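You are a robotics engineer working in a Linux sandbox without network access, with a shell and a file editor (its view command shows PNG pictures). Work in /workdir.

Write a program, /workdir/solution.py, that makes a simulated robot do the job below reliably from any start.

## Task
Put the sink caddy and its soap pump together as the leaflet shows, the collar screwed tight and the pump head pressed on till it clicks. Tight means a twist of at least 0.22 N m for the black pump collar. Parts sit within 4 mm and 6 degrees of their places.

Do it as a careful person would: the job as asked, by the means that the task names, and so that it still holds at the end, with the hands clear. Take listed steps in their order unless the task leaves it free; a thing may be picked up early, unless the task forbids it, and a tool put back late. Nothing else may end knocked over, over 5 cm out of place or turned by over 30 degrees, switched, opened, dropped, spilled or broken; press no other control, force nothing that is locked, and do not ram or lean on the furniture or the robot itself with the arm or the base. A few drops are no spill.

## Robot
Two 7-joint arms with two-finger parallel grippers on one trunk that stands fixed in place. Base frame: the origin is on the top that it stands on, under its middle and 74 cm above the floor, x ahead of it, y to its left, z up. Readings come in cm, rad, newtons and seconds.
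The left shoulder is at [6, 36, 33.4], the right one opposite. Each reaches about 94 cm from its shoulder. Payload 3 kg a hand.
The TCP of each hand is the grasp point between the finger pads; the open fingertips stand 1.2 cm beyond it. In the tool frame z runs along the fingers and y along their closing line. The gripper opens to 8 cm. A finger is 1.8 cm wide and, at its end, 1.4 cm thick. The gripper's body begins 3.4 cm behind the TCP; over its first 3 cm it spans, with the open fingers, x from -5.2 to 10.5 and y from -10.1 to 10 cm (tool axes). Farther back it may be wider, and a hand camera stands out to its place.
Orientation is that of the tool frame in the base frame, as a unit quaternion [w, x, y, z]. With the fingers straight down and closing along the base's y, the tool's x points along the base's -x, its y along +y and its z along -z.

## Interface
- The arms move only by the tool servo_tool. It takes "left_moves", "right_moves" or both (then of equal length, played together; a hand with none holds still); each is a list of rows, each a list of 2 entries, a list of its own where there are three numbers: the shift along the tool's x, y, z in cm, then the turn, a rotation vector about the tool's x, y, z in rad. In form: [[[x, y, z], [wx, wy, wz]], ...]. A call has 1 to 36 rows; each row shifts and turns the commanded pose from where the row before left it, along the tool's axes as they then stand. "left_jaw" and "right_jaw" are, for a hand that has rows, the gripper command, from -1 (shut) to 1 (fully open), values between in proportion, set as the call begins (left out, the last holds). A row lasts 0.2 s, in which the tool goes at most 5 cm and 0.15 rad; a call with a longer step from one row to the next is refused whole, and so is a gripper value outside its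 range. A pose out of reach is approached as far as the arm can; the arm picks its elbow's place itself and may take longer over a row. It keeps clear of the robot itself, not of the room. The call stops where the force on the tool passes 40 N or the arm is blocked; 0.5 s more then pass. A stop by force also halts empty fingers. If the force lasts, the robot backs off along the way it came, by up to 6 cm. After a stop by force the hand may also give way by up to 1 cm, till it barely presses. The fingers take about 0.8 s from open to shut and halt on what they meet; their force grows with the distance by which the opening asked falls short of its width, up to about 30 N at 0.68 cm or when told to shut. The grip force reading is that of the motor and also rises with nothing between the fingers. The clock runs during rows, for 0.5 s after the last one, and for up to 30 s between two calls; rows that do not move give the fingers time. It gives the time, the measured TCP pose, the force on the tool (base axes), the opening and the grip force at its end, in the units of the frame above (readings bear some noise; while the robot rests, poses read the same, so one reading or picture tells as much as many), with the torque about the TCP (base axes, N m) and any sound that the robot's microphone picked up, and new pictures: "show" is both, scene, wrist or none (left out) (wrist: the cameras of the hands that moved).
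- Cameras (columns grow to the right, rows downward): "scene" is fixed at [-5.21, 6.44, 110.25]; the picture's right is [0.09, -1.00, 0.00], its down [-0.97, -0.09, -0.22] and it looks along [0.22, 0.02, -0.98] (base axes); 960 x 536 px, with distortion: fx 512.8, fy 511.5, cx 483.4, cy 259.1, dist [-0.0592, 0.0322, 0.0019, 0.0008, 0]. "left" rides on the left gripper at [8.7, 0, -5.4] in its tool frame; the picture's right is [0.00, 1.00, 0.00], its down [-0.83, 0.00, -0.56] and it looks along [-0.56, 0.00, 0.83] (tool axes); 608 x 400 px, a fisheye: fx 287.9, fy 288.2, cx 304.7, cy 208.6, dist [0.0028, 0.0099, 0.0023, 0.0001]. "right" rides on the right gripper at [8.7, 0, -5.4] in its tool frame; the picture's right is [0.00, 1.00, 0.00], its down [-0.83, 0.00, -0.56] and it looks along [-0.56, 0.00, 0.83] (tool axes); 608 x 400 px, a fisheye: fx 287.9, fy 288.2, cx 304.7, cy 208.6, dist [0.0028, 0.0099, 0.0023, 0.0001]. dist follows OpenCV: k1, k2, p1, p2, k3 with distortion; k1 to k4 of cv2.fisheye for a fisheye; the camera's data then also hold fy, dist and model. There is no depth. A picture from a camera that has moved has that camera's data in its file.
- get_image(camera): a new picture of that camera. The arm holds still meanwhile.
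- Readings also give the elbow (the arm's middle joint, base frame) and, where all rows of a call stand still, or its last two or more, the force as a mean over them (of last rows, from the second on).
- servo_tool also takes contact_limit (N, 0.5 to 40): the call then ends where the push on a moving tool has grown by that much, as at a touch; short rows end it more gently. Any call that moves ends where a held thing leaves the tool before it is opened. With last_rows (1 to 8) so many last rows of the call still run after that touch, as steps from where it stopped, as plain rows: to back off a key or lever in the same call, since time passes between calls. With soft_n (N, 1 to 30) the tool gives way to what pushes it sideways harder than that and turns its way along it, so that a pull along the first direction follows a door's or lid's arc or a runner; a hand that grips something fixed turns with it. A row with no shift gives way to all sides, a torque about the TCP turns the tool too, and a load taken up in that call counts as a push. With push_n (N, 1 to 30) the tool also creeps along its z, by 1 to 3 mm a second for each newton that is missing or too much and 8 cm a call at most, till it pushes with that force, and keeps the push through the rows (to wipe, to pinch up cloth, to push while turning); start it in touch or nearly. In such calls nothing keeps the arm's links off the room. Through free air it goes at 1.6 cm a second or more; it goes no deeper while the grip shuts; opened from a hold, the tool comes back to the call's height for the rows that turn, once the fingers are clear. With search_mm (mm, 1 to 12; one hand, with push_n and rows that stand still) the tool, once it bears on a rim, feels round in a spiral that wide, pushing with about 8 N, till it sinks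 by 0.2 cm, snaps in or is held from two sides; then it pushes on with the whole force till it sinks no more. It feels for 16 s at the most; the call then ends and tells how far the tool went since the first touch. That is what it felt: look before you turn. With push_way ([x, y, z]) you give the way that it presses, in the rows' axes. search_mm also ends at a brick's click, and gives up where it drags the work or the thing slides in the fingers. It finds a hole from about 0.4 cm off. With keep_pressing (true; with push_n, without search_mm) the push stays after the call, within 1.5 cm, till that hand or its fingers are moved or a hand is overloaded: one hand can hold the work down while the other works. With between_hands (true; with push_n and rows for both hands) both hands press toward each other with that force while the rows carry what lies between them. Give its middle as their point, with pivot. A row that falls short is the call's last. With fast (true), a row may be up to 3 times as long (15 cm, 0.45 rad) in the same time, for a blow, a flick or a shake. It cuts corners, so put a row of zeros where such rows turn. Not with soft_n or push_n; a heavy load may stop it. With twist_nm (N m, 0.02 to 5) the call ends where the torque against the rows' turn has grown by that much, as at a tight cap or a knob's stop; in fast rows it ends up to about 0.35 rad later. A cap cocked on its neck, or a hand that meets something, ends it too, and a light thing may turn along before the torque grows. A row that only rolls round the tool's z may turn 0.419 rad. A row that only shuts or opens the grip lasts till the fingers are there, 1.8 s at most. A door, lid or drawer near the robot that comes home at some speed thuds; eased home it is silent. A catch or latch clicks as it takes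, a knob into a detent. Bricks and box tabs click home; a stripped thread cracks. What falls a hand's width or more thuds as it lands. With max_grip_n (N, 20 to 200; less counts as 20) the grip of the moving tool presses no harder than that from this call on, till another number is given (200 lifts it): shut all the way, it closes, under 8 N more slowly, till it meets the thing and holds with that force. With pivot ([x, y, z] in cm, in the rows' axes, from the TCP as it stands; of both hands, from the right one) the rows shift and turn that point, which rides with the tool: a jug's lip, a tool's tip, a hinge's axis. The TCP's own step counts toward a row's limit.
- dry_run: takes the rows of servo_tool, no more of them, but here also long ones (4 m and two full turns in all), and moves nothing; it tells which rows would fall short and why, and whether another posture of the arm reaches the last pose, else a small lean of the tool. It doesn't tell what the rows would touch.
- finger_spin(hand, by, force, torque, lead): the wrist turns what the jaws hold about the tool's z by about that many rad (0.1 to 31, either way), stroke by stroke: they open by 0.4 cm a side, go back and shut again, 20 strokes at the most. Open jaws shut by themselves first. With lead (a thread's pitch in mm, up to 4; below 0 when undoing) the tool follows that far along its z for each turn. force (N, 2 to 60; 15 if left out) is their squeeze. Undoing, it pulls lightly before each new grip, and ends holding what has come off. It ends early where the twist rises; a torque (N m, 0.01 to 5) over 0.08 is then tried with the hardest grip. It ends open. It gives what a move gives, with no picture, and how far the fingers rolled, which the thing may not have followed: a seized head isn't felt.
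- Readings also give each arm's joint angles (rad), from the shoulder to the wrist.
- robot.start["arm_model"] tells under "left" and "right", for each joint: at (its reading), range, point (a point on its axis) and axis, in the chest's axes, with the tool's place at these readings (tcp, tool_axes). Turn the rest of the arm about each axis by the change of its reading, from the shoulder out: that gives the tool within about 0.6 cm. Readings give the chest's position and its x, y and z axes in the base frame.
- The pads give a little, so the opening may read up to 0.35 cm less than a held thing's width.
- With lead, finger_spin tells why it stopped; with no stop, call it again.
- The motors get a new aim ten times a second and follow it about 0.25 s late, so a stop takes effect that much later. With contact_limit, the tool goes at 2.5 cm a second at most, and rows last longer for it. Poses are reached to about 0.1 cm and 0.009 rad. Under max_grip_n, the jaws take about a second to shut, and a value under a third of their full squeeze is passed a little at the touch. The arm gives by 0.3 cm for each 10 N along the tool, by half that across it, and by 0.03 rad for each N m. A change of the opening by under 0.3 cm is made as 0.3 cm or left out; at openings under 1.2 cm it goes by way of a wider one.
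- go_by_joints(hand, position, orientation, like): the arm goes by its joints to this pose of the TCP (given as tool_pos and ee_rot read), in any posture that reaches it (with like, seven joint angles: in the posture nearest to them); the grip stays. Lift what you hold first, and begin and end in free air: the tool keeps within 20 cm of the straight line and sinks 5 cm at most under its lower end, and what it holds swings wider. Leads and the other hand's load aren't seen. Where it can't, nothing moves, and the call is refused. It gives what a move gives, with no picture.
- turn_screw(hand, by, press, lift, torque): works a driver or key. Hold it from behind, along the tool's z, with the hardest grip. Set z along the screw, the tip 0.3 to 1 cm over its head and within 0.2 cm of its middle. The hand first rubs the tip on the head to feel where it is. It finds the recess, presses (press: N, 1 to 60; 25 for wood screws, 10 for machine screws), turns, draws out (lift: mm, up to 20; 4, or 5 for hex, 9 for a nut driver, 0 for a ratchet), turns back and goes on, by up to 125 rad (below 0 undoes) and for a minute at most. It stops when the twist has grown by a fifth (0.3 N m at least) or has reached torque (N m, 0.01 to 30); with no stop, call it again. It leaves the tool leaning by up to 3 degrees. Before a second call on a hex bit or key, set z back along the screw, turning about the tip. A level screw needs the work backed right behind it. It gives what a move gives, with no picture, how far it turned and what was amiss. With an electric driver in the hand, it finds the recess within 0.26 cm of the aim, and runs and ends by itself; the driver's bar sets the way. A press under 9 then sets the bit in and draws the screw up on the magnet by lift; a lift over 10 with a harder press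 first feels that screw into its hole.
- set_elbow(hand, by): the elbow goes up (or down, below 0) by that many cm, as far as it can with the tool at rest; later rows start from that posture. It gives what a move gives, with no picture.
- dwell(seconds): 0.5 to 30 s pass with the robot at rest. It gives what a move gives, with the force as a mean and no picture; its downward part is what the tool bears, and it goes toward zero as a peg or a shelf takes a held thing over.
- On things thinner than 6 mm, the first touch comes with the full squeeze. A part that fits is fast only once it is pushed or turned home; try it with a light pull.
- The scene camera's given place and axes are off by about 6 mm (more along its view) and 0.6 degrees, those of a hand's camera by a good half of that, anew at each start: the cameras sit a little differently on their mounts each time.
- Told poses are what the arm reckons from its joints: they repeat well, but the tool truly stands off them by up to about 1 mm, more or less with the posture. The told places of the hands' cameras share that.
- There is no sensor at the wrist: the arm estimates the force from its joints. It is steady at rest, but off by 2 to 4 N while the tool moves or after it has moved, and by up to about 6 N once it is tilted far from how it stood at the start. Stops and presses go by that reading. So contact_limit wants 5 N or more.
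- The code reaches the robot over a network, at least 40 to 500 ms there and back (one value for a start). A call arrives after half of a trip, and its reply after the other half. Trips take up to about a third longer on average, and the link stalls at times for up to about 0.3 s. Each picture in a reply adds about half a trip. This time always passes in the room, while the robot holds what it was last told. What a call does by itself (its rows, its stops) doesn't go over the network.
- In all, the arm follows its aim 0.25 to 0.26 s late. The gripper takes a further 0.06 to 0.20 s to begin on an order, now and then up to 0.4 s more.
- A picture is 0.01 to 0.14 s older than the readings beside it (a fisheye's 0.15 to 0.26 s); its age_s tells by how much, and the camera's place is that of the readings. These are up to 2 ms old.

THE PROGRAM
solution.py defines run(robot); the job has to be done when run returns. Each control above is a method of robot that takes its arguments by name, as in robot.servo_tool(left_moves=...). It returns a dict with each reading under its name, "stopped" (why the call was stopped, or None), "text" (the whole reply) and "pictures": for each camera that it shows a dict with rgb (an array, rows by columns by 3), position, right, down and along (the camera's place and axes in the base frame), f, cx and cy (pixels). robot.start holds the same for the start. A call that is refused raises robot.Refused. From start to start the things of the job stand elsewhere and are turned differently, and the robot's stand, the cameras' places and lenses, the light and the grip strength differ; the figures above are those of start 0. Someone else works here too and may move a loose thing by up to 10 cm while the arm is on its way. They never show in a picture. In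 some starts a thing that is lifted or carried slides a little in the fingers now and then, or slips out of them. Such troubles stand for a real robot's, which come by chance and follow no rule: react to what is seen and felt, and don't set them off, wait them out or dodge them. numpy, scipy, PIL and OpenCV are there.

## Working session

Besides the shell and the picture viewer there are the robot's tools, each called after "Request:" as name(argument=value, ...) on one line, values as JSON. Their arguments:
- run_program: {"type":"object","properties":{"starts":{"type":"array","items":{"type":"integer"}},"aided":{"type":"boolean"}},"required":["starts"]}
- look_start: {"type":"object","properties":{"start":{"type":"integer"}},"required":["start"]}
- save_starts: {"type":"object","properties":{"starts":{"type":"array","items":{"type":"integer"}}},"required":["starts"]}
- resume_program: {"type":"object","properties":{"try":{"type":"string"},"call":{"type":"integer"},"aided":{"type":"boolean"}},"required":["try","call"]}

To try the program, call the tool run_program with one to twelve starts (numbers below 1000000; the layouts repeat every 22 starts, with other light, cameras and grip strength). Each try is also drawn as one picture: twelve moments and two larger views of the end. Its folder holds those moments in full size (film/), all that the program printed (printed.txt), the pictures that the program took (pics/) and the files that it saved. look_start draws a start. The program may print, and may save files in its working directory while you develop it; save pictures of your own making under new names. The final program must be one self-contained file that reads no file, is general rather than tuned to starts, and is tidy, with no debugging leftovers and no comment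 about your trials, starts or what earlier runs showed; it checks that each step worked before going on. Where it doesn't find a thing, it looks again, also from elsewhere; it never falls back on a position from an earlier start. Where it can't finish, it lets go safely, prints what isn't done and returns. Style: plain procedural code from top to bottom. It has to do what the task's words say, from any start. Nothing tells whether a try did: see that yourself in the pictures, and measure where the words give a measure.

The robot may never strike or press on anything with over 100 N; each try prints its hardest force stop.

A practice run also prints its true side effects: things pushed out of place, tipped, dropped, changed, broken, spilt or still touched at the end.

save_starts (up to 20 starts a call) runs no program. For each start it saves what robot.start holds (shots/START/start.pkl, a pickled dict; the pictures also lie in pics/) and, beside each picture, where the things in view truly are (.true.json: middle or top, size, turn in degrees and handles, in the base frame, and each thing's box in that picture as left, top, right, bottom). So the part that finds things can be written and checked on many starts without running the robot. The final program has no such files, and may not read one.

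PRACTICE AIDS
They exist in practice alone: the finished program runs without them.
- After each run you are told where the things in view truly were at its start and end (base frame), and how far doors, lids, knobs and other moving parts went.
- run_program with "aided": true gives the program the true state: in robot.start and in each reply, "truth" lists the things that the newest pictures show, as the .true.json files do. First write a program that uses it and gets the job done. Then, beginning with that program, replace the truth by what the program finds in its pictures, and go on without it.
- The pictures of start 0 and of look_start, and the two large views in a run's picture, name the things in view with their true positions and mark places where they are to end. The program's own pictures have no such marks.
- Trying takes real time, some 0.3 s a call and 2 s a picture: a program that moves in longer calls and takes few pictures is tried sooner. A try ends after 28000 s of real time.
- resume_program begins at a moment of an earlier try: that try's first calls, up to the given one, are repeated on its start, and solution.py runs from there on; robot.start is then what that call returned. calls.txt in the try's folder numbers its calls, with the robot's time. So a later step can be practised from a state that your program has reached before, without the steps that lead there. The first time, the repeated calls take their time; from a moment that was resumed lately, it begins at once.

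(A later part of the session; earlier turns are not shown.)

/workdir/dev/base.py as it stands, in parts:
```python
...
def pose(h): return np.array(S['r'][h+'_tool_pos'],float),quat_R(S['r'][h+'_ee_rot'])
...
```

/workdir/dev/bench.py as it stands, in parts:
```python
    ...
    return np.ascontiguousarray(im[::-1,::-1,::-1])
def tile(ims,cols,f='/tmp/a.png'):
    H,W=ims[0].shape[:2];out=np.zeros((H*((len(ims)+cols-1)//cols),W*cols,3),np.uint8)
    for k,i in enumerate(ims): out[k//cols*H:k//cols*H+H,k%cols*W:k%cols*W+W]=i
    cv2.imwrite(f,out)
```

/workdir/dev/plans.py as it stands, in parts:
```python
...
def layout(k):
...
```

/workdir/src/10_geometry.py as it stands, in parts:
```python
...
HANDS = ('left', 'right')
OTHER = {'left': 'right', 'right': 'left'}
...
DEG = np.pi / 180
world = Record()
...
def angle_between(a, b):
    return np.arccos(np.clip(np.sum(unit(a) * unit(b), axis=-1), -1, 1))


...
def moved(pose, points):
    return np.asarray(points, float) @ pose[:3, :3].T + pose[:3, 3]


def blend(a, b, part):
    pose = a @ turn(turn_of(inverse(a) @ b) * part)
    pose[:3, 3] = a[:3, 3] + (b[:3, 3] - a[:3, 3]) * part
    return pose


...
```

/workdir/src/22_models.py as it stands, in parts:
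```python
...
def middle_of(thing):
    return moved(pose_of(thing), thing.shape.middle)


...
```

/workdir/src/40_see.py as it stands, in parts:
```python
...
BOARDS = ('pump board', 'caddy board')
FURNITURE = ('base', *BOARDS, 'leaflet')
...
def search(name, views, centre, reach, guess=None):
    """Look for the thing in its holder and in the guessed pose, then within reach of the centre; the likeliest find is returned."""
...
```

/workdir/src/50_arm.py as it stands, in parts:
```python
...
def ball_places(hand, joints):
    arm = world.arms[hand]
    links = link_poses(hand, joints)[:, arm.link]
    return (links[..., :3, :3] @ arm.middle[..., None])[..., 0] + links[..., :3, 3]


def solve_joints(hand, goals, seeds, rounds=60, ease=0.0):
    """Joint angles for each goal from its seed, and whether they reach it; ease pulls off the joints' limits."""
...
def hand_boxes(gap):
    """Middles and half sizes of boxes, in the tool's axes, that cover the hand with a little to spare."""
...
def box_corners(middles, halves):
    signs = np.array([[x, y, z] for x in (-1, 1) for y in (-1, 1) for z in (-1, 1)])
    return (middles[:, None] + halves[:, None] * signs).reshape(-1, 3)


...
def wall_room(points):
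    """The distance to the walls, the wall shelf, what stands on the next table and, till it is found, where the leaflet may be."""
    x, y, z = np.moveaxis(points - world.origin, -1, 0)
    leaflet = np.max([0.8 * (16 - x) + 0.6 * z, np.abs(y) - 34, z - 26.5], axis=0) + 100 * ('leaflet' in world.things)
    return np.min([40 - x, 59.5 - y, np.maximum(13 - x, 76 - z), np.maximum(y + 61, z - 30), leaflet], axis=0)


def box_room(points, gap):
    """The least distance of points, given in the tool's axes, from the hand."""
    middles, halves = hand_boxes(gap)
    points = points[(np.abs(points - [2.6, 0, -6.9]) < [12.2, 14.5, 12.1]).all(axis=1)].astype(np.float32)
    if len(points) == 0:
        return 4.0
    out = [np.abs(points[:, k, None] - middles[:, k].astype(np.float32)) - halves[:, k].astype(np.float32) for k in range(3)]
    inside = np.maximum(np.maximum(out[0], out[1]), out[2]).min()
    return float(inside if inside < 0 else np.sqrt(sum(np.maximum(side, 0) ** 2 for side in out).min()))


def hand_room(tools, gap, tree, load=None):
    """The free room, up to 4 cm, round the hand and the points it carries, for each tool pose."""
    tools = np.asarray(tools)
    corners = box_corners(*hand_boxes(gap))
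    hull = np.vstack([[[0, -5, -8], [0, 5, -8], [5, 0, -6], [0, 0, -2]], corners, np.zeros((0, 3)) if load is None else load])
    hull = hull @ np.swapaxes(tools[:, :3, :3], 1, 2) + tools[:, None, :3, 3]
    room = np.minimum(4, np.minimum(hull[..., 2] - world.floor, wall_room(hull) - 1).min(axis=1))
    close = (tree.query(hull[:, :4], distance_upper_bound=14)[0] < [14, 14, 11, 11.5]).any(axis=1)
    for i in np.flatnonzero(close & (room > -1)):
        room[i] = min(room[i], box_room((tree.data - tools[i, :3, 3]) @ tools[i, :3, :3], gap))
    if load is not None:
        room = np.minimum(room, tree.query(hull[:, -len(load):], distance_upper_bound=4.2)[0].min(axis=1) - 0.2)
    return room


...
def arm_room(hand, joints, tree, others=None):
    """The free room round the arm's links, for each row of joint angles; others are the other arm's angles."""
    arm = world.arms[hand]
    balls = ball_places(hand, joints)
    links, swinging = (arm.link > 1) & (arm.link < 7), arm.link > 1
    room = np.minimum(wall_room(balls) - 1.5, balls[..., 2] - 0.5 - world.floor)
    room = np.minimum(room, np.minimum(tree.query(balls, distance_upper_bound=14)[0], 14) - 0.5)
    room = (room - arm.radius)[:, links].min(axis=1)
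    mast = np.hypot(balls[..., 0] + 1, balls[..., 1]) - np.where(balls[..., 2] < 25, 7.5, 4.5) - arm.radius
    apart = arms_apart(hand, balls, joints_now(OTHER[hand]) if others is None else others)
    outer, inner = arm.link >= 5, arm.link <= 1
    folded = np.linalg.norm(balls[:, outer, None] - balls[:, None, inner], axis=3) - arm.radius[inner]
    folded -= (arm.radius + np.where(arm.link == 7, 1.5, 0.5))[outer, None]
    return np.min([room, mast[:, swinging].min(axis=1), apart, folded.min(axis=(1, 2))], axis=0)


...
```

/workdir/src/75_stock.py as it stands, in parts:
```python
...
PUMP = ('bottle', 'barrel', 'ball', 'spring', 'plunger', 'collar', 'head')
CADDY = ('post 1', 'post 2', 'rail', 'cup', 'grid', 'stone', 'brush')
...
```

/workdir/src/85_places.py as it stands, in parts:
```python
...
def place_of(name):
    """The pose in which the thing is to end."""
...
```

```bash
mkdir -p /tmp/k; cd /workdir; cat > /tmp/k/a.py <<'E'
exec(open('/workdir/dev/sv.py').read())
import re,collections
rows=[];why=collections.Counter()
for s,hand in ((44,'left'),(45,'right')):
    d=pickle.load(open(f'runs/018_start{s}/keep.pkl','rb'));world.arms=d['arms']
    for r in d['out']:
        axis=world.arms[hand if r['own'] else OTHER[hand]].point[0]*[1,1,0]
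        for A,B,t in r['dry']:
            m=re.search(r"\(row (\d+): (.*?); short by ([\d.]+) cm and ([\d.]+) rad",t)
            why[(r['own'],m[2][:40] if m else 'free')]+=1
            k=int(m[1]) if m else 10
            if k==1: 
                P=blend(r['T'],A,1-float(m[3])/np.linalg.norm((A-r['T'])[:3,3]));
            else: P=blend(A,B,min(1,((k-1)*2-(float(m[3]) if m else 0))/16))
            q,ok=solve_joints(hand,np.array([r['T']]),r['q0'],10)
            for a in np.linspace(0,1,6)[1:]: q,ok=solve_joints(hand,np.array([blend(r['T'],A if k>1 else P,a)]),q,10)
            if k>1:
                for a in np.linspace(0,1,6)[1:]: q,ok=solve_joints(hand,np.array([blend(A,P,a)]),q,10)
            rows.append(dict(hand=hand,own=r['own'],P=P,axis=axis,why=m[2] if m else 'free',q=q[0],ok=ok[0],gap=r['gap'],k=k,rad=float(m[4]) if m else 0,balls=ball_places(hand,q)[0]))
for k,v in why.most_common(): print(k,v)
pickle.dump((rows,d['arms']),open('/tmp/k/rows.pkl','wb'))
B=[r for r in rows if 'body' in r['why'] or 'other arm' in r['why']]
for r in B[::6]:
    P=r['P'];f=lambda p:np.round([np.linalg.norm((moved(P,p)-r['axis'])[:2]),moved(P,p)[2]],1)
    print(r['own'],r['why'][-12:],r['k'],round(r['gap']),'tcp',f([0,0,0]),'y+',f([0,7,-6.5]),'y-',f([0,-7,-6.5]),'cam',f([8.7,0,-5.4]),'w15',f([0,0,-15]),'w26',f([0,0,-26]))
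E
OPENBLAS_NUM_THREADS=1 python /tmp/k/a.py
```

```text
(True, "the arm would meet the robot's body") 278
(True, 'joint 4 at its end (1 is at the shoulder') 126
(False, "the arm would meet the robot's body") 65
(False, 'the arm would meet the other arm') 23
(True, 'joint 4, 7 at its end (1 is at the shoul') 18
(True, 'joint 2, 4 at its end (1 is at the shoul') 11
(True, 'joint 1 at its end (1 is at the shoulder') 8
(True, 'joint 3 at its end (1 is at the shoulder') 7
(True, 'joint 1, 6 at its end (1 is at the shoul') 5
(True, 'joint 7 at its end (1 is at the shoulder') 5
(True, 'joint 4, 5 at its end (1 is at the shoul') 4
(True, 'joint 1, 4 at its end (1 is at the shoul') 3
(True, "the arm can't take that pose from this p") 2
(True, 'joint 1, 3 at its end (1 is at the shoul') 2
(True, 'joint 4, 6 at its end (1 is at the shoul') 1
(True, 'joint 3, 4 at its end (1 is at the shoul') 1
(True, 'joint 1, 4, 6 at its end (1 is at the sh') 1
True robot's body 1 3 tcp [24.8  9. ] y+ [25.1 15.3] y- [23.2 15.3] cam [31.8 16.5] w15 [21.  23.5] w26 [18.2 34.1]
True robot's body 6 3 tcp [13.9  1.5] y+ [19.   6.1] y- [20.4  6.1] cam [11.6 11.5] w15 [24.4 12.1] w26 [32.2 19.9]
True robot's body 4 3 tcp [19.6  1.5] y+ [14.7  7.8] y- [23.5  7.8] cam [13.3  4.5] w15 [16.7 16. ] w26 [14.9 26.6]
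True robot's body 4 3 tcp [18.3  9. ] y+ [22.9 15.5] y- [15.7 15.5] cam [26.1 14.4] w15 [18.3 24. ] w26 [18.3 35. ]
True robot's body 4 3 tcp [19.3  9. ] y+ [23.8 15.5] y- [16.5 15.5] cam [12.9 14.4] w15 [19.3 24. ] w26 [19.3 35. ]
True robot's body 6 8 tcp [16.1  1.5] y+ [22.8  7.1] y- [17.3  7.1] cam [12.1 10.5] w15 [23.  14.5] w26 [28.2 24. ]
True robot's body 5 8 tcp [16.9  9. ] y+ [25.2 13.6] y- [14.3 13.6] cam [16.1 19. ] w15 [23.4 19.6] w26 [29.7 27.4]
True robot's body 5 3 tcp [17.4 14. ] y+ [21.3 20.5] y- [15.7 20.5] cam [25.5 19.4] w15 [17.4 29. ] w26 [17.4 40. ]
True robot's body 7 3 tcp [13.5  5. ] y+ [21.7  9.6] y- [15.1  9.6] cam [22.1  2.7] w15 [22.7 15.6] w26 [30.1 23.4]
True robot's body 6 8 tcp [13.7  5. ] y+ [18.6  9.6] y- [20.4  9.6] cam [11.4 15. ] w15 [24.2 15.6] w26 [31.9 23.4]
False robot's body 6 3 tcp [16.4  5. ] y+ [19.8 10.6] y- [21.8 10.6] cam [11.7 14. ] w15 [23.8 18. ] w26 [29.3 27.5]
True robot's body 4 3 tcp [17.5 14. ] y+ [19.1 20.5] y- [18.5 20.5] cam [26.2 19.4] w15 [17.5 29. ] w26 [17.5 40. ]
True robot's body 6 3 tcp [16. 14.] y+ [19.4 19.6] y- [21.4 19.6] cam [26.1 14.3] w15 [23.4 27. ] w26 [28.9 36.5]
True robot's body 6 8 tcp [13.7  5. ] y+ [18.2  9.6] y- [20.7  9.6] cam [11.5 15. ] w15 [24.1 15.6] w26 [31.8 23.4]
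True robot's body 4 3 tcp [18.8  9. ] y+ [23.6 15.5] y- [15.6 15.5] cam [26.3 14.4] w15 [18.8 24. ] w26 [18.8 35. ]
True robot's body 6 8 tcp [16.4  1.5] y+ [18.9  7.1] y- [22.5  7.1] cam [12.  10.5] w15 [23.7 14.5] w26 [29.1 24. ]
True robot's body 7 3 tcp [13.7  5. ] y+ [21.3  9.6] y- [17.   9.6] cam [11.7 15. ] w15 [23.7 15.6] w26 [31.3 23.4]
False robot's body 5 8 tcp [17.9  5. ] y+ [14.5  9.6] y- [26.1  9.6] cam [17.3 15. ] w15 [23.6 15.6] w26 [29.6 23.4]
True robot's body 6 8 tcp [15.8  5. ] y+ [19.8 11.5] y- [14.3 11.5] cam [24.  10.4] w15 [15.8 20. ] w26 [15.8 31. ]
True robot's body 6 8 tcp [15.9 14. ] y+ [20.2 19.6] y- [20.5 19.6] cam [26.1 14.3] w15 [23.4 27. ] w26 [28.9 36.5]
False he other arm 4 8 tcp [18.1 14. ] y+ [11.5 20.3] y- [23.7 20.3] cam [22.6 21.5] w15 [16.4 28.5] w26 [15.7 39.1]
True robot's body 7 8 tcp [13.4  5. ] y+ [20.6  9.6] y- [17.7  9.6] cam [11.2 15. ] w15 [23.8 15.6] w26 [31.5 23.4]
True robot's body 7 8 tcp [13.6  5. ] y+ [16.9  9.6] y- [21.2  9.6] cam [11.6 15. ] w15 [23.6 15.6] w26 [31.2 23.4]
True robot's body 6 3 tcp [13.5  5. ] y+ [21.4  9.6] y- [16.   9.6] cam [11.6 15. ] w15 [23.2 15.6] w26 [30.7 23.4]
True robot's body 8 8 tcp [12.5  1.5] y+ [14.3  6.1] y- [20.7  6.1] cam [21.2 -0.8] w15 [21.8 12.1] w26 [29.2 19.9]
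False robot's body 4 8 tcp [16.8  5. ] y+ [22.2 11.5] y- [12.9 11.5] cam [23.8 10.4] w15 [16.8 20. ] w26 [16.8 31. ]
True robot's body 6 8 tcp [15.5  1.5] y+ [19.4  7.1] y- [20.6  7.1] cam [25.7  1.8] w15 [22.9 14.5] w26 [28.4 24. ]
True robot's body 3 3 tcp [20.6  5. ] y+ [19.8 11.5] y- [23.6 11.5] cam [29.1 10.4] w15 [20.6 20. ] w26 [20.6 31. ]
False he other arm 6 3 tcp [15. 14.] y+ [12.8 20.5] y- [19.6 20.5] cam [ 8.9 19.4] w15 [15. 29.] w26 [15. 40.]
True robot's body 6 3 tcp [16.7  9. ] y+ [13.9 13.6] y- [25.  13.6] cam [15.9 19. ] w15 [23.  19.6] w26 [29.2 27.4]
True robot's body 5 8 tcp [14.9 14. ] y+ [14.8 18.6] y- [23.2 18.6] cam [13.5 24. ] w15 [23.2 24.6] w26 [30.2 32.4]
True robot's body 6 8 tcp [15.3  5. ] y+ [15.4  9.6] y- [23.6  9.6] cam [13.8 15. ] w15 [23.7 15.6] w26 [30.8 23.4]
False he other arm 4 8 tcp [17.8  9. ] y+ [21.  15.5] y- [17.1 15.5] cam [26.3 14.4] w15 [17.8 24. ] w26 [17.8 35. ]
True robot's body 5 8 tcp [13.9  1.5] y+ [17.8  6.1] y- [21.3  6.1] cam [11.8 11.5] w15 [24.2 12.1] w26 [31.8 19.9]
True robot's body 5 3 tcp [16.  9.] y+ [14.3 13.6] y- [24.4 13.6] cam [15. 19.] w15 [23.1 19.6] w26 [29.7 27.4]
False he other arm 5 3 tcp [18.7 14. ] y+ [20.2 20.5] y- [19.7 20.5] cam [10.  19.4] w15 [18.7 29. ] w26 [18.7 40. ]
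True robot's body 6 3 tcp [13.3  5. ] y+ [19.   9.6] y- [19.5  9.6] cam [11. 15.] w15 [23.9 15.6] w26 [31.7 23.4]
False robot's body 2 3 tcp [20.6  9. ] y+ [13.8 14.6] y- [27.7 14.6] cam [21.2 18. ] w15 [21.7 22. ] w26 [24.  31.5]
True robot's body 6 3 tcp [13.5  5. ] y+ [15.7  9.6] y- [21.5  9.6] cam [11.7 15. ] w15 [23.  15.6] w26 [30.5 23.4]
True robot's body 5 3 tcp [16.7  9. ] y+ [13.9 13.6] y- [25.  13.6] cam [22.6  6.7] w15 [23.  19.6] w26 [29.3 27.4]
False robot's body 3 8 tcp [21.1  1.5] y+ [27.5  6.1] y- [13.5  6.1] cam [21.8 11.5] w15 [21.2 12.1] w26 [24.4 19.9]
True robot's body 5 8 tcp [16.5  1.5] y+ [20.7  7.1] y- [21.1  7.1] cam [11.6 10.5] w15 [24.  14.5] w26 [29.5 24. ]
True robot's body 7 3 tcp [13.5  1.5] y+ [18.1  6.1] y- [20.5  6.1] cam [11.3 11.5] w15 [24.  12.1] w26 [31.7 19.9]
True robot's body 6 8 tcp [16.4  1.5] y+ [22.7  7.1] y- [18.5  7.1] cam [12.1 10.5] w15 [23.5 14.5] w26 [28.9 24. ]
True robot's body 6 8 tcp [13.4  1.5] y+ [21.7  6.1] y- [14.2  6.1] cam [11.9 11.5] w15 [22.2 12.1] w26 [29.4 19.9]
False robot's body 3 8 tcp [19.9  1.5] y+ [27.1  7.8] y- [14.1  7.8] cam [19.3  9. ] w15 [21.3 16. ] w26 [22.7 26.6]
True robot's body 4 3 tcp [16.6 14. ] y+ [17.4 20.5] y- [18.6 20.5] cam [25.3 19.4] w15 [16.6 29. ] w26 [16.6 40. ]
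True robot's body 6 3 tcp [15.3  5. ] y+ [13.2 11.5] y- [19.7 11.5] cam [23.2 10.4] w15 [15.3 20. ] w26 [15.3 31. ]
False he other arm 6 3 tcp [14.3  5. ] y+ [19.4 10.6] y- [18.3 10.6] cam [24.5  5.3] w15 [21.7 18. ] w26 [27.2 27.5]
True robot's body 7 3 tcp [14.1  1.5] y+ [17.7  6.1] y- [21.5  6.1] cam [12.  11.5] w15 [24.2 12.1] w26 [31.9 19.9]
True robot's body 7 3 tcp [13.9  1.5] y+ [20.5  6.1] y- [18.8  6.1] cam [11.6 11.5] w15 [24.4 12.1] w26 [32.1 19.9]
True robot's body 7 8 tcp [14.   1.5] y+ [20.9  6.1] y- [18.7  6.1] cam [11.8 11.5] w15 [24.5 12.1] w26 [32.2 19.9]
True robot's body 4 3 tcp [18.9  9. ] y+ [17.3 15.5] y- [22.6 15.5] cam [27.1 14.4] w15 [18.9 24. ] w26 [18.9 35. ]
False robot's body 3 8 tcp [20.6  9. ] y+ [23.4 15.3] y- [16.7 15.3] cam [12.7 12. ] w15 [17.2 23.5] w26 [14.9 34.1]
True robot's body 5 8 tcp [15.8  9. ] y+ [24.1 13.6] y- [14.1 13.6] cam [14.8 19. ] w15 [22.9 19.6] w26 [29.5 27.4]
True robot's body 7 3 tcp [12.7  1.5] y+ [13.9  6.1] y- [21.   6.1] cam [11.2 11.5] w15 [21.7 12.1] w26 [28.9 19.9]
False robot's body 6 8 tcp [16.  9.] y+ [15.7 15.5] y- [19.  15.5] cam [24.5 14.4] w15 [16. 24.] w26 [16. 35.]
True robot's body 5 3 tcp [16.2 14. ] y+ [22.2 19.6] y- [18.6 19.6] cam [26.  14.3] w15 [23.4 27. ] w26 [28.7 36.5]
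True robot's body 6 3 tcp [14.   1.5] y+ [18.8  6.1] y- [20.7  6.1] cam [11.7 11.5] w15 [24.5 12.1] w26 [32.2 19.9]
True robot's body 5 8 tcp [16.   1.5] y+ [14.3  6.1] y- [24.3  6.1] cam [14.9 11.5] w15 [23.2 12.1] w26 [29.8 19.9]
True robot's body 5 8 tcp [16.9 14. ] y+ [19.2 19.6] y- [23.1 19.6] cam [26.8 14.3] w15 [24.1 27. ] w26 [29.5 36.5]
```

```bash
cd /workdir; cat > /tmp/k/b.py <<'E'
exec(open('/workdir/dev/sv.py').read())
from scipy.optimize import least_squares
rows,arms=pickle.load(open('/tmp/k/rows.pkl','rb'));world.arms=arms
rows=[r for r in rows if r['rad']<0.02 and r['k']>1]
hit=np.array([('body' in r['why']) for r in rows])
P=np.array([r['P'] for r in rows]);AX=np.array([r['axis'] for r in rows])
def seg(p,z0,z1,ox):
    q=p-AX[:,None]-[ox,0,0];return np.sqrt(q[...,0]**2+q[...,1]**2+(q[...,2]-np.clip(q[...,2],z0,z1))**2)
def pts(L): return np.einsum('nij,kj->nki',P[:,:3,:3],np.array(L,float))+P[:,None,:3,3]
def parts(x):
    z0,z1,ox,cx,cz,rc,a,b,rh,f,rf,w0,w1,rw,hx,ex,ez,re=x
    S=lambda L:seg(pts(L),z0,z1,ox).min(axis=1)
    return np.stack([S([[cx,0,-cz]])-rc,S([[hx,s*a,-b] for s in np.linspace(-1,1,5)])-rh,S([[0,0,-f]])-rf,S([[0,0,-w] for w in np.linspace(w0,w1,5)])-rw,S([[ex,0,-ez]])-re],axis=1)
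def res(x):
    d=parts(x).min(axis=1);return np.concatenate([np.where(hit,d,np.minimum(d,0)),0.03*(x-x0)])
x0=np.array([0,25,0,8.7,5.4,11.6,7,6.5,14,0,12,12,24,15.5,0,-4,6,11.])
s=least_squares(res,x0,loss='cauchy',f_scale=0.4);print(dict(zip('z0,z1,ox,cx,cz,rc,a,b,rh,f,rf,w0,w1,rw,hx,ex,ez,re'.split(','),np.round(s.x,1).tolist())))
p=parts(s.x);d=p.min(axis=1);w=p.argmin(axis=1)
for k in range(5): print(k,(hit&(w==k)).sum(),np.percentile(d[hit&(w==k)],[5,25,50,75,95]) if (hit&(w==k)).any() else '')
print('free',np.percentile(d[~hit],[0,2,10,50]))
for r,dd,h in zip(rows,d,hit):
    if h and dd>0.8:
        arm=arms[r['hand']];b=r['balls'];inner=arm.link<=1;outer=arm.link>=4
        g=cdist(b[outer],b[inner])-arm.radius[outer,None]-arm.radius[inner];i,j=np.unravel_index(g.argmin(),g.shape)
        print(r['own'],round(dd,1),r['q'],'pair',arm.link[outer][i],i,arm.link[inner][j],j,round(g.min(),1),'z',round(r['P'][2,3]),'tilt',round(angle_between(r['P'][:3,2],-Z)/DEG))
E
OPENBLAS_NUM_THREADS=1 python /tmp/k/b.py | head -70
```

```text
{'z0': 0.0, 'z1': 12.3, 'ox': -0.3, 'cx': 7.9, 'cz': 6.9, 'rc': 13.4, 'a': 7.6, 'b': 5.7, 'rh': 13.5, 'f': 4.4, 'rf': 16.1, 'w0': 13.3, 'w1': 24.0, 'rw': 16.3, 'hx': 0.2, 'ex': -4.0, 'ez': 6.0, 're': 11.0}
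0 130 [-0.34 -0.09  0.04  0.15  0.96]
1 93 [-0.47 -0.11  0.04  0.25  1.48]
2 110 [-0.98 -0.01  2.14  3.12  4.23]
3 7 [-0.14 -0.07 -0.01  0.15  3.47]
4 0 
free [-2.3  -1.24 -0.44  0.87]
True 3.3 [ 0.05 -0.51 -0.08  3.02 -0.05  1.07 -3.11] pair 5 7 1 6 9.0 z 14 tilt 30
True 3.3 [-0.38  0.19  0.62  3.02  0.75 -0.5   0.35] pair 5 10 0 2 4.4 z 5 tilt 15
True 4.6 [ 0.13 -0.04  0.29  3.02  1.38 -0.24 -0.13] pair 5 7 1 5 2.9 z 9 tilt 15
True 2.4 [-0.76 -0.09  1.8   2.87 -2.8  -0.27  0.1 ] pair 6 14 1 4 1.2 z 9 tilt 0
True 2.4 [ 0.16 -0.32  0.81  2.93 -2.64 -0.49 -0.12] pair 6 13 1 4 0.8 z 14 tilt 0
True 1.9 [-0.66  0.75  1.9   2.97 -0.95  1.59  0.14] pair 5 5 1 4 0.8 z 14 tilt 45
True 2.5 [ 1.99 -0.32 -0.97  2.89  2.58 -0.51 -2.98] pair 6 13 1 6 1.7 z 14 tilt 0
True 1.7 [ 0.75  0.19  0.01  3.02 -0.44  0.43 -3.05] pair 5 8 0 2 6.3 z 2 tilt 30
True 3.2 [ 0.8  -0.53  0.08  3.02 -0.1   1.06 -3.33] pair 5 5 1 4 8.0 z 14 tilt 30
True 2.5 [-0.8  -0.09  1.81  2.87 -2.79 -0.27 -0.04] pair 6 14 1 4 1.2 z 9 tilt 0
True 2.4 [ 0.13 -0.32  0.81  2.93 -2.64 -0.49 -0.25] pair 6 13 1 4 0.8 z 14 tilt 0
True 0.9 [-0.31 -0.5   0.84  3.02  0.58  1.35 -3.25] pair 7 25 0 1 3.9 z 14 tilt 45
True 3.0 [ 1.95 -0.1  -1.83  2.86  2.77 -0.27  0.56] pair 6 14 1 6 1.7 z 9 tilt 0
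True 2.7 [ 0.98 -0.31 -0.8   2.92  2.66 -0.49  0.71] pair 6 13 1 6 1.0 z 14 tilt 0
True 1.9 [-0.11  0.19 -0.14  3.02 -0.1   0.42 -3.17] pair 5 9 0 2 8.0 z 2 tilt 30
True 3.2 [-0.14 -0.53 -0.12  3.02 -0.14  1.08 -3.16] pair 5 5 1 4 9.1 z 14 tilt 30
True 3.2 [ 2.23 -0.11 -1.85  2.86  2.74 -0.28  0.07] pair 6 14 1 6 2.0 z 9 tilt 0
True 2.2 [ 1.19 -0.31 -0.75  2.93  2.67 -0.48  0.19] pair 6 13 1 6 0.7 z 14 tilt 0
True 2.8 [-1.75 -0.1   1.83  2.86 -2.76 -0.27  0.12] pair 6 14 1 4 1.8 z 9 tilt 0
True 2.1 [-0.77 -0.33  0.78  2.94 -2.63 -0.49 -0.07] pair 6 13 1 4 0.4 z 14 tilt 0
True 0.8 [-0.85 -0.59  1.3   3.02  0.87  1.07 -0.39] pair 5 7 1 4 -0.1 z 9 tilt 30
True 3.2 [-0.7  -0.83  1.09  3.02  0.78  1.35 -0.39] pair 5 7 1 4 1.5 z 14 tilt 30
True 2.5 [-1.11 -0.09  1.8   2.87 -2.79 -0.27  0.03] pair 6 14 1 4 1.2 z 9 tilt 0
True 1.5 [-0.12 -0.33  0.73  2.96 -2.65 -0.49 -0.18] pair 6 13 1 4 0.2 z 14 tilt 0
True 2.9 [-1.23 -0.1   1.83  2.86 -2.77 -0.27 -0.08] pair 6 14 1 4 1.7 z 9 tilt 0
True 2.5 [-0.27 -0.32  0.81  2.93 -2.64 -0.49 -0.26] pair 6 13 1 4 0.8 z 14 tilt 0
True 0.8 [ 0.17 -0.29 -0.01  3.02  0.15  0.81  0.09] pair 7 23 0 2 7.2 z 9 tilt 30
True 3.1 [ 0.16 -0.54 -0.01  3.02  0.11  1.07  0.13] pair 7 23 0 2 6.6 z 14 tilt 30
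True 3.1 [ 0.34 -0.53 -0.08  3.02 -0.05  1.08 -3.12] pair 5 7 1 6 9.0 z 14 tilt 30
False 0.8 [ 1.36  0.73 -0.08  1.96 -0.48  0.33 -1.82] pair 4 0 1 5 27.9 z 2 tilt 15
False 0.8 [ 1.35  0.64 -0.06  1.99 -0.46  0.38 -1.85] pair 4 0 1 5 27.7 z 5 tilt 15
True 4.3 [-0.61  0.78  1.65  2.99 -1.11  1.29 -2.8 ] pair 5 5 1 4 -1.4 z 9 tilt 30
True 4.3 [-0.79  0.95  1.92  3.02 -0.97  1.5  -2.85] pair 5 5 1 4 -0.3 z 14 tilt 30
True 1.1 [ 0.9   0.11  0.16  2.98 -0.44  0.83 -3.14] pair 7 24 0 0 3.2 z 5 tilt 45
True 2.9 [ 1.62 -0.1  -1.83  2.86  2.77 -0.27  0.74] pair 6 14 1 6 1.6 z 9 tilt 0
True 2.9 [ 0.68 -0.31 -0.82  2.92  2.65 -0.49  0.91] pair 6 13 1 6 1.0 z 14 tilt 0
True 1.2 [ 1.35  0.36 -0.83  2.88  2.64  0.    2.04] pair 6 14 1 6 1.0 z 5 tilt 15
True 1.8 [ 0.52  0.2   0.25  3.02 -0.33  0.44 -2.99] pair 5 5 1 4 5.6 z 2 tilt 30
True 3.3 [ 0.58 -0.24  0.35  3.02  0.07  0.81 -3.26] pair 5 5 1 4 7.5 z 9 tilt 30
True 3.0 [ 0.64 -0.55  0.32  3.02  0.14  1.08 -3.32] pair 5 5 1 4 8.1 z 14 tilt 30
True 4.9 [-2.84 -0.2   2.46  2.91 -2.1  -0.14 -1.65] pair 5 5 1 4 2.7 z 5 tilt 0
True 2.9 [-2.07 -0.1   1.83  2.86 -2.78 -0.27 -0.79] pair 6 14 1 4 1.6 z 9 tilt 0
True 2.7 [-1.12 -0.31  0.82  2.92 -2.64 -0.49 -0.97] pair 6 13 1 4 0.9 z 14 tilt 0
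True 1.9 [-0.01 -0.36 -0.11  3.02 -0.4   1.21 -0.19] pair 7 24 0 1 5.4 z 14 tilt 45
True 1.2 [ 0.93  0.12  0.12  2.98 -0.54  0.83 -0.01] pair 7 24 0 0 3.4 z 5 tilt 45
True 4.2 [ 1.13 -0.45 -1.25  3.02 -0.9   1.01  0.14] pair 5 7 1 4 -0.1 z 9 tilt 30
True 4.4 [ 0.93 -0.76 -1.02  3.02 -0.86  1.33  0.13] pair 5 7 1 4 1.4 z 14 tilt 30
True 1.1 [ 1.92 -0.13 -1.75  2.87  2.65 -0.28 -3.15] pair 6 14 1 4 1.9 z 9 tilt 0
True 2.7 [ 1.15 -0.32 -0.94  2.9   2.59 -0.5  -3.06] pair 6 13 1 4 1.4 z 14 tilt 0
True 2.8 [-0.33 -0.87  1.04  3.02  0.9   1.41 -0.17] pair 5 5 1 6 1.0 z 14 tilt 30
True 2.8 [-1.92 -0.1   1.82  2.87 -2.78 -0.27 -0.33] pair 6 14 1 6 1.4 z 9 tilt 0
True 2.7 [-0.98 -0.31  0.82  2.92 -2.64 -0.49 -0.52] pair 6 13 1 6 0.9 z 14 tilt 0
True 2.0 [ 1.72 -0.51 -2.15  2.97 -1.11  0.78 -2.54] pair 5 7 1 4 -0.4 z 2 tilt 30
True 3.4 [ 1.07 -0.64 -1.42  3.02 -0.89  1.1  -2.67] pair 5 7 1 4 -0.8 z 9 tilt 30
True 3.1 [ 0.85 -0.89 -1.16  3.02 -0.81  1.38 -2.66] pair 5 7 1 4 0.9 z 14 tilt 30
True 2.2 [ 1.34 -0.52 -2.14  2.96 -1.12  0.8  -2.54] pair 5 7 1 4 -0.3 z 2 tilt 30
True 3.5 [ 0.7  -0.64 -1.43  3.02 -0.89  1.11 -2.68] pair 5 7 1 4 -0.8 z 9 tilt 30
True 3.2 [ 0.48 -0.89 -1.16  3.02 -0.82  1.39 -2.68] pair 5 7 1 4 0.9 z 14 tilt 30
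True 3.5 [ 0.86 -0.88 -1.19  3.02 -0.7   1.28  0.72] pair 5 7 1 4 1.5 z 14 tilt 30
True 1.4 [-1.15  0.27  1.08  3.01  0.05  0.75  0.34] pair 7 25 0 0 3.1 z 5 tilt 45
True 1.4 [-1.04 -0.25  1.26  3.01  0.66  1.09 -0.08] pair 5 5 1 6 1.6 z 9 tilt 45
True 2.0 [-0.79 -0.55  1.01  3.01  0.7   1.41 -0.13] pair 7 23 1 6 2.6 z 14 tilt 45
True 4.1 [ 1.34 -0.58 -1.42  3.01 -0.78  1.03 -2.62] pair 5 7 1 4 0.2 z 9 tilt 30
```

```bash
cd /workdir; cat > /tmp/k/c.py <<'E'
exec(open('/workdir/dev/sv.py').read())
from scipy.optimize import least_squares
rows,arms=pickle.load(open('/tmp/k/rows.pkl','rb'));world.arms=arms
rows=[r for r in rows if r['rad']<0.02 and r['k']>1]
hit=np.array([('body' in r['why'] and r['ok'] and r['q'][3]<3.0 and abs(r['q'][4])<2.4) for r in rows]);print(hit.sum(),len(rows))
P=np.array([r['P'] for r in rows]);AX=np.array([r['axis'] for r in rows])
def seg(p,z0,z1,ox):
    q=p-AX[:,None]-[ox,0,0];return np.sqrt(q[...,0]**2+q[...,1]**2+(q[...,2]-np.clip(q[...,2],z0,z1))**2)
def pts(L): return np.einsum('nij,kj->nki',P[:,:3,:3],np.array(L,float))+P[:,None,:3,3]
N='z0,z1,ox,cx,cz,rc,a,b,rh,f,rf,w0,w1,rw,hx,ex,ez,re'.split(',')
def parts(x):
    z0,z1,ox,cx,cz,rc,a,b,rh,f,rf,w0,w1,rw,hx,ex,ez,re=x
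    S=lambda L:seg(pts(L),z0,z1,ox).min(axis=1)
    return np.stack([S([[cx,0,-cz]])-rc,S([[hx,s*a,-b] for s in np.linspace(-1,1,5)])-rh,S([[0,0,-f]])-rf,S([[0,0,-w] for w in np.linspace(w0,w1,5)])-rw,S([[ex,0,-ez]])-re],axis=1)
def res(x):
    d=parts(x).min(axis=1);return np.concatenate([np.where(hit,d,np.minimum(d,0)),0.03*(x-x0)])
for x0 in (np.array([0,25,0,8.7,5.4,11.6,7,6.5,14,0,12,12,24,15.5,0,-4,6,11.]),np.array([6,14,0,8.7,5.4,12.6,7,6.5,14,0,12,12,24,15.5,0,-4,6,14.])):
    s=least_squares(res,x0,loss='cauchy',f_scale=0.4);print(s.cost,dict(zip(N,np.round(s.x,1).tolist())))
    p=parts(s.x);d=p.min(axis=1);w=p.argmin(axis=1)
    for k in range(5): print(k,(hit&(w==k)).sum(),np.percentile(d[hit&(w==k)],[5,25,50,75,95]) if (hit&(w==k)).any() else '')
    print('free',np.percentile(d[~hit],[0,2,10,50]))
for r,dd,h,ww in zip(rows,d,hit,w):
    if h and abs(dd)>0.5:
        T=r['P'];f=lambda p:np.round([np.linalg.norm((moved(T,p)-r['axis'])[:2]),moved(T,p)[2]],1)
        print(r['own'],ww,round(dd,1),r['q'],round(r['gap']),'tcp',f([0,0,0]),'y',f([0,7,-6.5]),f([0,-7,-6.5]),'cam',f([8.7,0,-5.4]),'w15',f([0,0,-15]))
E
OPENBLAS_NUM_THREADS=1 python /tmp/k/c.py | head -60
```

```text
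177 530
10.915594996861248 {'z0': 0.0, 'z1': 11.5, 'ox': -0.4, 'cx': 7.7, 'cz': 6.7, 'rc': 13.5, 'a': 7.9, 'b': 5.9, 'rh': 13.4, 'f': 5.9, 'rf': 16.0, 'w0': 12.0, 'w1': 24.0, 'rw': 15.5, 'hx': 0.2, 'ex': -4.0, 'ez': 6.0, 're': 11.0}
0 97 [-0.35 -0.1   0.05  0.15  0.32]
1 52 [-0.34 -0.07  0.1   0.36  1.38]
2 28 [-0.25  0.03  0.45  2.61  5.13]
3 0 
4 0 
free [-1.86 -0.64 -0.05  1.73]
10.73347116660903 {'z0': 7.1, 'z1': 11.4, 'ox': -0.4, 'cx': 7.6, 'cz': 6.7, 'rc': 13.6, 'a': 7.5, 'b': 6.0, 'rh': 13.8, 'f': 3.8, 'rf': 14.7, 'w0': 12.0, 'w1': 24.0, 'rw': 15.5, 'hx': 0.2, 'ex': -2.6, 'ez': 5.4, 're': 13.7}
0 95 [-0.35 -0.11  0.04  0.16  0.34]
1 58 [-0.45 -0.08  0.17  0.4   1.37]
2 5 [-0.21 -0.18  0.72  0.91  1.59]
3 0 
4 19 [-0.14  0.12  0.52  2.9   5.35]
free [-1.83 -0.65 -0.07  1.69]
True 1 2.3 [-0.66  0.75  1.9   2.97 -0.95  1.59  0.14] 8 tcp [17.2 14. ] y [25.6 18.6] [15.2 18.6] cam [16.3 24. ] w15 [24.1 24.6]
False 4 0.5 [ 0.88  0.69  0.53  1.85 -0.5   0.74 -1.37] 3 tcp [15.7  9. ] y [13.4 15.5] [20.3 15.5] cam [23.5 14.4] w15 [15.7 24. ]
False 2 0.7 [1.21 0.58 0.14 1.83 0.7  0.66 1.4 ] 3 tcp [12. 14.] y [15.8 19.6] [17.6 19.6] cam [ 7.3 23. ] w15 [19.4 27. ]
False 2 1.8 [ 0.29  0.85  1.1   2.17 -2.29  0.49 -1.48] 3 tcp [13.2 14. ] y [15.  18.6] [21.3 18.6] cam [11.5 24. ] w15 [22.5 24.6]
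False 1 0.7 [ 1.36  0.73 -0.08  1.96 -0.48  0.33 -1.82] 8 tcp [20.8  1.5] y [14.2  7.8] [26.4  7.8] cam [25.2  9. ] w15 [19.1 16. ]
False 1 0.7 [ 1.35  0.64 -0.06  1.99 -0.46  0.38 -1.85] 8 tcp [20.8  5. ] y [14.2 11.3] [26.4 11.3] cam [25.2 12.5] w15 [19.1 19.5]
False 1 0.7 [ 1.34  0.55 -0.03  2.01 -0.44  0.45 -1.88] 8 tcp [20.4  9. ] y [13.8 15.3] [26.  15.3] cam [24.9 16.5] w15 [18.7 23.5]
True 1 4.5 [-0.61  0.78  1.65  2.99 -1.11  1.29 -2.8 ] 8 tcp [18.5  9. ] y [18.3 14.6] [25.6 14.6] cam [27.3  9.3] w15 [24.8 22. ]
True 1 2.0 [ 0.9   0.11  0.16  2.98 -0.44  0.83 -3.14] 8 tcp [14.5  5. ] y [16.   9.6] [22.7  9.6] cam [23.1  2.7] w15 [23.7 15.6]
False 1 -0.5 [ 0.92  0.95  0.48  1.6  -0.59  0.74 -0.35] 8 tcp [16.8  1.5] y [22.2  8. ] [12.9  8. ] cam [23.8  6.9] w15 [16.8 16.5]
False 1 -0.5 [ 0.9   0.88  0.51  1.63 -0.56  0.79 -0.36] 8 tcp [16.8  5. ] y [22.2 11.5] [12.9 11.5] cam [23.8 10.4] w15 [16.8 20. ]
False 1 0.8 [ 0.86  0.73  0.59  1.65 -0.49  0.92 -0.38] 8 tcp [15.2 14. ] y [20.7 20.5] [11.5 20.5] cam [22.3 19.4] w15 [15.2 29. ]
True 1 1.2 [ 0.93  0.12  0.12  2.98 -0.54  0.83 -0.01] 8 tcp [15.3  5. ] y [15.4  9.6] [23.6  9.6] cam [13.8 15. ] w15 [23.7 15.6]
True 0 0.7 [ 0.14  0.11  0.1   2.99 -0.37  0.83 -0.01] 8 tcp [14.  5.] y [16.2  9.6] [21.9  9.6] cam [12.1 15. ] w15 [23.5 15.6]
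True 4 2.8 [ 1.72 -0.51 -2.15  2.97 -1.11  0.78 -2.54] 3 tcp [15.7  1.5] y [21.3  7.1] [18.8  7.1] cam [25.7  1.8] w15 [23.  14.5]
True 4 3.0 [ 1.34 -0.52 -2.14  2.96 -1.12  0.8  -2.54] 8 tcp [15.8  1.5] y [21.6  7.1] [18.8  7.1] cam [25.9  1.8] w15 [23.2 14.5]
False 4 0.7 [ 1.02  0.79  0.39  1.6  -0.38  0.82 -1.44] 3 tcp [16.2  9. ] y [18.5 15.5] [16.7 15.5] cam [24.8 14.4] w15 [16.2 24. ]
False 2 0.9 [ 1.31  0.46  0.1   2.04  0.87  0.52 -1.75] 3 tcp [12.3 14. ] y [17.5 19.6] [16.5 19.6] cam [22.5 14.3] w15 [19.7 27. ]
True 0 1.5 [ 0.77  0.11  0.12  2.99 -0.47  0.83 -0.01] 8 tcp [14.7  5. ] y [15.8  9.6] [23.   9.6] cam [13.1 15. ] w15 [23.7 15.6]
True 0 -1.0 [-0.27  0.28  0.04  2.98 -0.6   0.69  0.11] 3 tcp [12.7  1.5] y [13.9  6.1] [21.   6.1] cam [11.2 11.5] w15 [21.7 12.1]
True 4 2.6 [ 2.2  -0.48 -2.17  2.98 -1.12  0.76 -2.59] 3 tcp [15.5  1.5] y [21.6  7.1] [17.9  7.1] cam [25.3  1.8] w15 [22.7 14.5]
True 4 5.1 [ 1.9  -0.44 -1.79  2.97 -0.91  0.87 -2.72] 3 tcp [18.  5.] y [24.  10.6] [20.2 10.6] cam [27.8  5.3] w15 [25.2 18. ]
True 4 2.6 [ 1.36 -0.54 -2.14  2.97 -1.12  0.79 -2.49] 8 tcp [15.4  1.5] y [20.8  7.1] [19.   7.1] cam [25.6  1.8] w15 [22.9 14.5]
True 1 1.3 [ 0.31  0.11 -0.11  2.99  0.55  0.83  0.02] 8 tcp [15.3  5. ] y [23.6  9.6] [15.2  9.6] cam [13.9 15. ] w15 [23.5 15.6]
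True 4 4.9 [-1.32  0.95  1.28  2.94 -1.15  1.14 -2.15] 8 tcp [17.8  5. ] y [20.  10.6] [23.9 10.6] cam [27.7  5.3] w15 [25. 18.]
True 4 5.3 [-1.47  1.    1.5   2.98 -1.03  1.26 -2.18] 8 tcp [17.9  9. ] y [20.1 14.6] [24.  14.6] cam [27.8  9.3] w15 [25.1 22. ]
True 4 5.4 [ 1.29 -0.65 -1.47  3.   -0.81  1.05 -2.52] 3 tcp [17.9  9. ] y [21.9 14.6] [22.6 14.6] cam [28.1  9.3] w15 [25.3 22. ]
```

```bash
cd /workdir; python - <<'E'
import re
p='src/50_arm.py';s=open(p).read()
s=s.replace('''def box_room(points, gap):''','''def foot_room(tools):
    """The room between the hand and the zones that the robot keeps free round its arms' feet."""
    points = np.array([[7.7, 0, -6.7], [-2.6, 0, -5.4], [0, 7.9, -6], [0, -7.9, -6], [0, 4, -6], [0, -4, -6]])
    points = points @ np.swapaxes(tools[:, :3, :3], 1, 2) + tools[:, None, :3, 3]
    points[..., 2] -= np.clip(points[..., 2], 7, 11.5)
    return np.min([np.linalg.norm(points - world.arms[hand].point[0] * [1, 1, 0], axis=2) for hand in HANDS], axis=(0, 2)) - 13.6


def box_room(points, gap):''')
s=s.replace('''    room = np.minimum(4, np.minimum(hull[..., 2] - world.floor, wall_room(hull) - 1).min(axis=1))
''','''    room = np.minimum(hull[..., 2] - world.floor, wall_room(hull) - 1).min(axis=1).clip(None, foot_room(tools).clip(None, 4))
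''')
s=s.replace("folded -= (arm.radius + np.where(arm.link == 7, 1.5, 0.5))[outer, None]","folded -= (arm.radius + np.where(arm.link == 6, 2.0, 1.0))[outer, None]")
open(p,'w').write(s)
E
(OPENBLAS_NUM_THREADS=1 timeout 560 python dev/plans.py 0 1 2 3 4 5 6 8 10 head stone grid collar > /tmp/p1.txt 2>&1 &  OPENBLAS_NUM_THREADS=1 timeout 560 python dev/plans.py 11 13 15 16 18 19 21 head stone grid collar > /tmp/p2.txt 2>&1; wait); cat /tmp/p1.txt /tmp/p2.txt
```

```text
0 collar@[23. 37.] ('right', 3.8, 1.6) 14s; head@[17. 43.] None 2s; grid@[ 23. -18.] ('left', 6.7, 1.6) 3s; stone@[  9. -21.] None 0s
1 collar@[17. 54.] ('left', 3.2, 1.6) 21s; head@[18. 33.] None 2s; grid@[ 22. -12.] ('left', 6.1, 1.6) 4s; stone@[ 12. -14.] ('left', 7.6, 1.6) 3s
2 collar@[30. 44.] ('left', 1.7, 1.6) 14s; head@[17. 54.] ('left', 3.2, 1.6) 12s; grid@[ 28. -34.] ('right', 6.7, 1.6) 3s; stone@[ 17. -14.] ('left', 6.4, 1.6) 3s
3 collar@[13. 55.] ('left', 2.7, 1.6) 21s; head@[25. 52.] ('left', 7.7, 0.8) 39s; grid@[ 23. -28.] ('right', 10.3, 1.6) 1s; stone@[ 16. -16.] ('left', 10.5, 1.6) 2s
4 collar@[11. 56.] ('left', 3.5, 1.6) 27s; head@[13. 50.] None 3s; grid@[19. -9.] ('right', 5.8, 1.6) 3s; stone@[  6. -16.] None 4s
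5 collar@[28. 38.] ('left', 2.3, 1.6) 12s; head@[20. 38.] ('left', 3.1, 1.6) 5s; grid@[ 23. -12.] ('right', 5.4, 1.6) 2s; stone@[ 20. -22.] ('left', 8.1, 0.8) 2s
6 collar@[26. 36.] ('left', 2.2, 1.6) 12s; head@[16. 24.] ('right', 4.2, 1.6) 1s; grid@[ 21. -30.] None 0s; stone@[ 29. -37.] ('left', 7.3, 1.6) 2s
8 collar@[26. 36.] ('left', 2.9, 1.6) 21s; head@[16. 45.] None 2s; grid@[ 24. -10.] ('right', 5.1, 1.6) 3s; stone@[ 18. -25.] ('left', 8.3, 1.6) 1s
10 collar@[22. 55.] ('left', 2.0, 1.6) 11s; head@[18. 36.] None 1s; grid@[ 28. -12.] ('right', 4.8, 1.6) 3s; stone@[ 19. -24.] ('left', 7.1, 1.6) 1s
11 collar@[22. 59.] ('left', 2.2, 1.6) 12s; head@[19. 42.] None 2s; grid@[  8. -18.] ('right', 8.8, 0.8) 3s; stone@[19. -9.] ('right', 6.7, 1.6) 3s
13 collar@[26. 38.] ('left', 2.2, 1.6) 13s; head@[19. 24.] ('left', 3.8, 1.6) 3s; grid@[ 30. -49.] ('right', 7.5, 1.6) 2s; stone@[ 26. -36.] None 1s
15 collar@[22. 52.] ('left', 2.4, 1.6) 14s; head@[25. 44.] ('left', 6.3, 1.6) 11s; grid@[ 21. -12.] ('left', 6.2, 1.6) 4s; stone@[ 15. -25.] None 1s
16 collar@[32. 41.] ('left', 1.6, 1.6) 12s; head@[20. 28.] ('right', 3.9, 1.6) 3s; grid@[ 29. -24.] ('left', 5.9, 1.6) 3s; stone@[ 18. -20.] ('left', 6.1, 1.6) 2s
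18 collar@[31. 27.] ('left', 1.5, 1.6) 12s; head@[26. 44.] ('left', 5.8, 1.6) 6s; grid@[ 28. -22.] ('left', 6.7, 1.6) 3s; stone@[ 12. -21.] ('left', 6.3, 1.6) 2s
19 collar@[31. 45.] ('left', 1.7, 1.6) 12s; head@[19. 49.] ('left', 6.4, 1.6) 5s; grid@[ 29. -12.] ('right', 5.8, 1.6) 2s; stone@[ 15. -15.] ('left', 7.3, 1.6) 3s
21 collar@[26. 34.] ('left', 2.5, 1.6) 24s; head@[15. 50.] ('left', 2.6, 1.6) 6s; grid@[ 24. -10.] ('right', 6.1, 1.6) 3s; stone@[ 28. -20.] ('right', 6.7, 1.6) 3s
```

```bash
cd /workdir; cat > dev/topplot.py <<'E'
# top view of things round a spot
def topplot(c,r=17,px=340,title='',tools=()):
    im=np.full((px,px,3),255,np.uint8);f=lambda p:np.round(np.stack([(c[1]-p[...,1]),(c[0]-p[...,0])],-1)/r*px/2+px/2).astype(int)
    for h in HANDS:
        a=world.arms[h].point[0];cv2.circle(im,tuple(f(a).tolist()),int(7/r*px/2),(180,180,180),-1);cv2.circle(im,tuple(f(a).tolist()),int(13.6/r*px/2),(180,180,180),1)
    cv2.circle(im,tuple(f(np.array([-1,0,0.])).tolist()),int(6/r*px/2),(180,180,180),-1)
    for n,t in sorted(world.things.items(),key=lambda e:e[0] not in FURNITURE):
        P=moved(t.pose,t.shape.cloud);col=(255,200,150) if n in BOARDS else (150,220,150) if n=='base' else (200,200,200) if n=='leaflet' else (0,0,160)
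        for u,v in f(P).tolist(): cv2.circle(im,(u,v),2 if n in FURNITURE else 1,col,-1)
        if n not in FURNITURE: cv2.putText(im,n,tuple((f(middle_of(t))+[8,-12]).tolist()),0,0.4,(0,0,0),1)
    for T,gap in tools:
        m,h=hand_boxes(gap)
        for k in range(len(m)):
            cv2.polylines(im,[cv2.convexHull(f(moved(T,box_corners(m[k:k+1],h[k:k+1]))).astype(np.int32))],True,(0,150,0),1)
    cv2.putText(im,title,(4,14),0,0.5,(0,0,255),1);cv2.rectangle(im,(0,0),(px-1,px-1),(0,0,0),1);return im
def tile(ims,cols,f='/tmp/a.png'):
    H,W=ims[0].shape[:2];out=np.zeros((H*((len(ims)+cols-1)//cols),W*cols,3),np.uint8)
    for k,i in enumerate(ims): out[k//cols*H:k//cols*H+H,k%cols*W:k%cols*W+W]=i
    cv2.imwrite(f,out)
E
cat > /tmp/k/d.py <<'E'
__name__='x'
exec(open('/workdir/dev/plans.py').read());exec(open('/workdir/dev/topplot.py').read())
ims=[]
for k,n in [(0,'head'),(1,'head'),(4,'head'),(8,'head'),(10,'head'),(11,'head'),(3,'head'),(0,'stone'),(4,'stone'),(13,'stone'),(15,'stone'),(6,'grid')]:
    T=layout(k);order=PUMP+CADDY
    for m in order[:order.index(n)]: T[m].pose=place_of(m)
    ims.append(topplot(middle_of(T[n]),title='%d %s tilt %.0f'%(k,n,angle_between(T[n].pose[:3,2],Z)/DEG)))
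tile(ims,4)
E
OPENBLAS_NUM_THREADS=1 python /tmp/k/d.py
```

```text
(no output)
```

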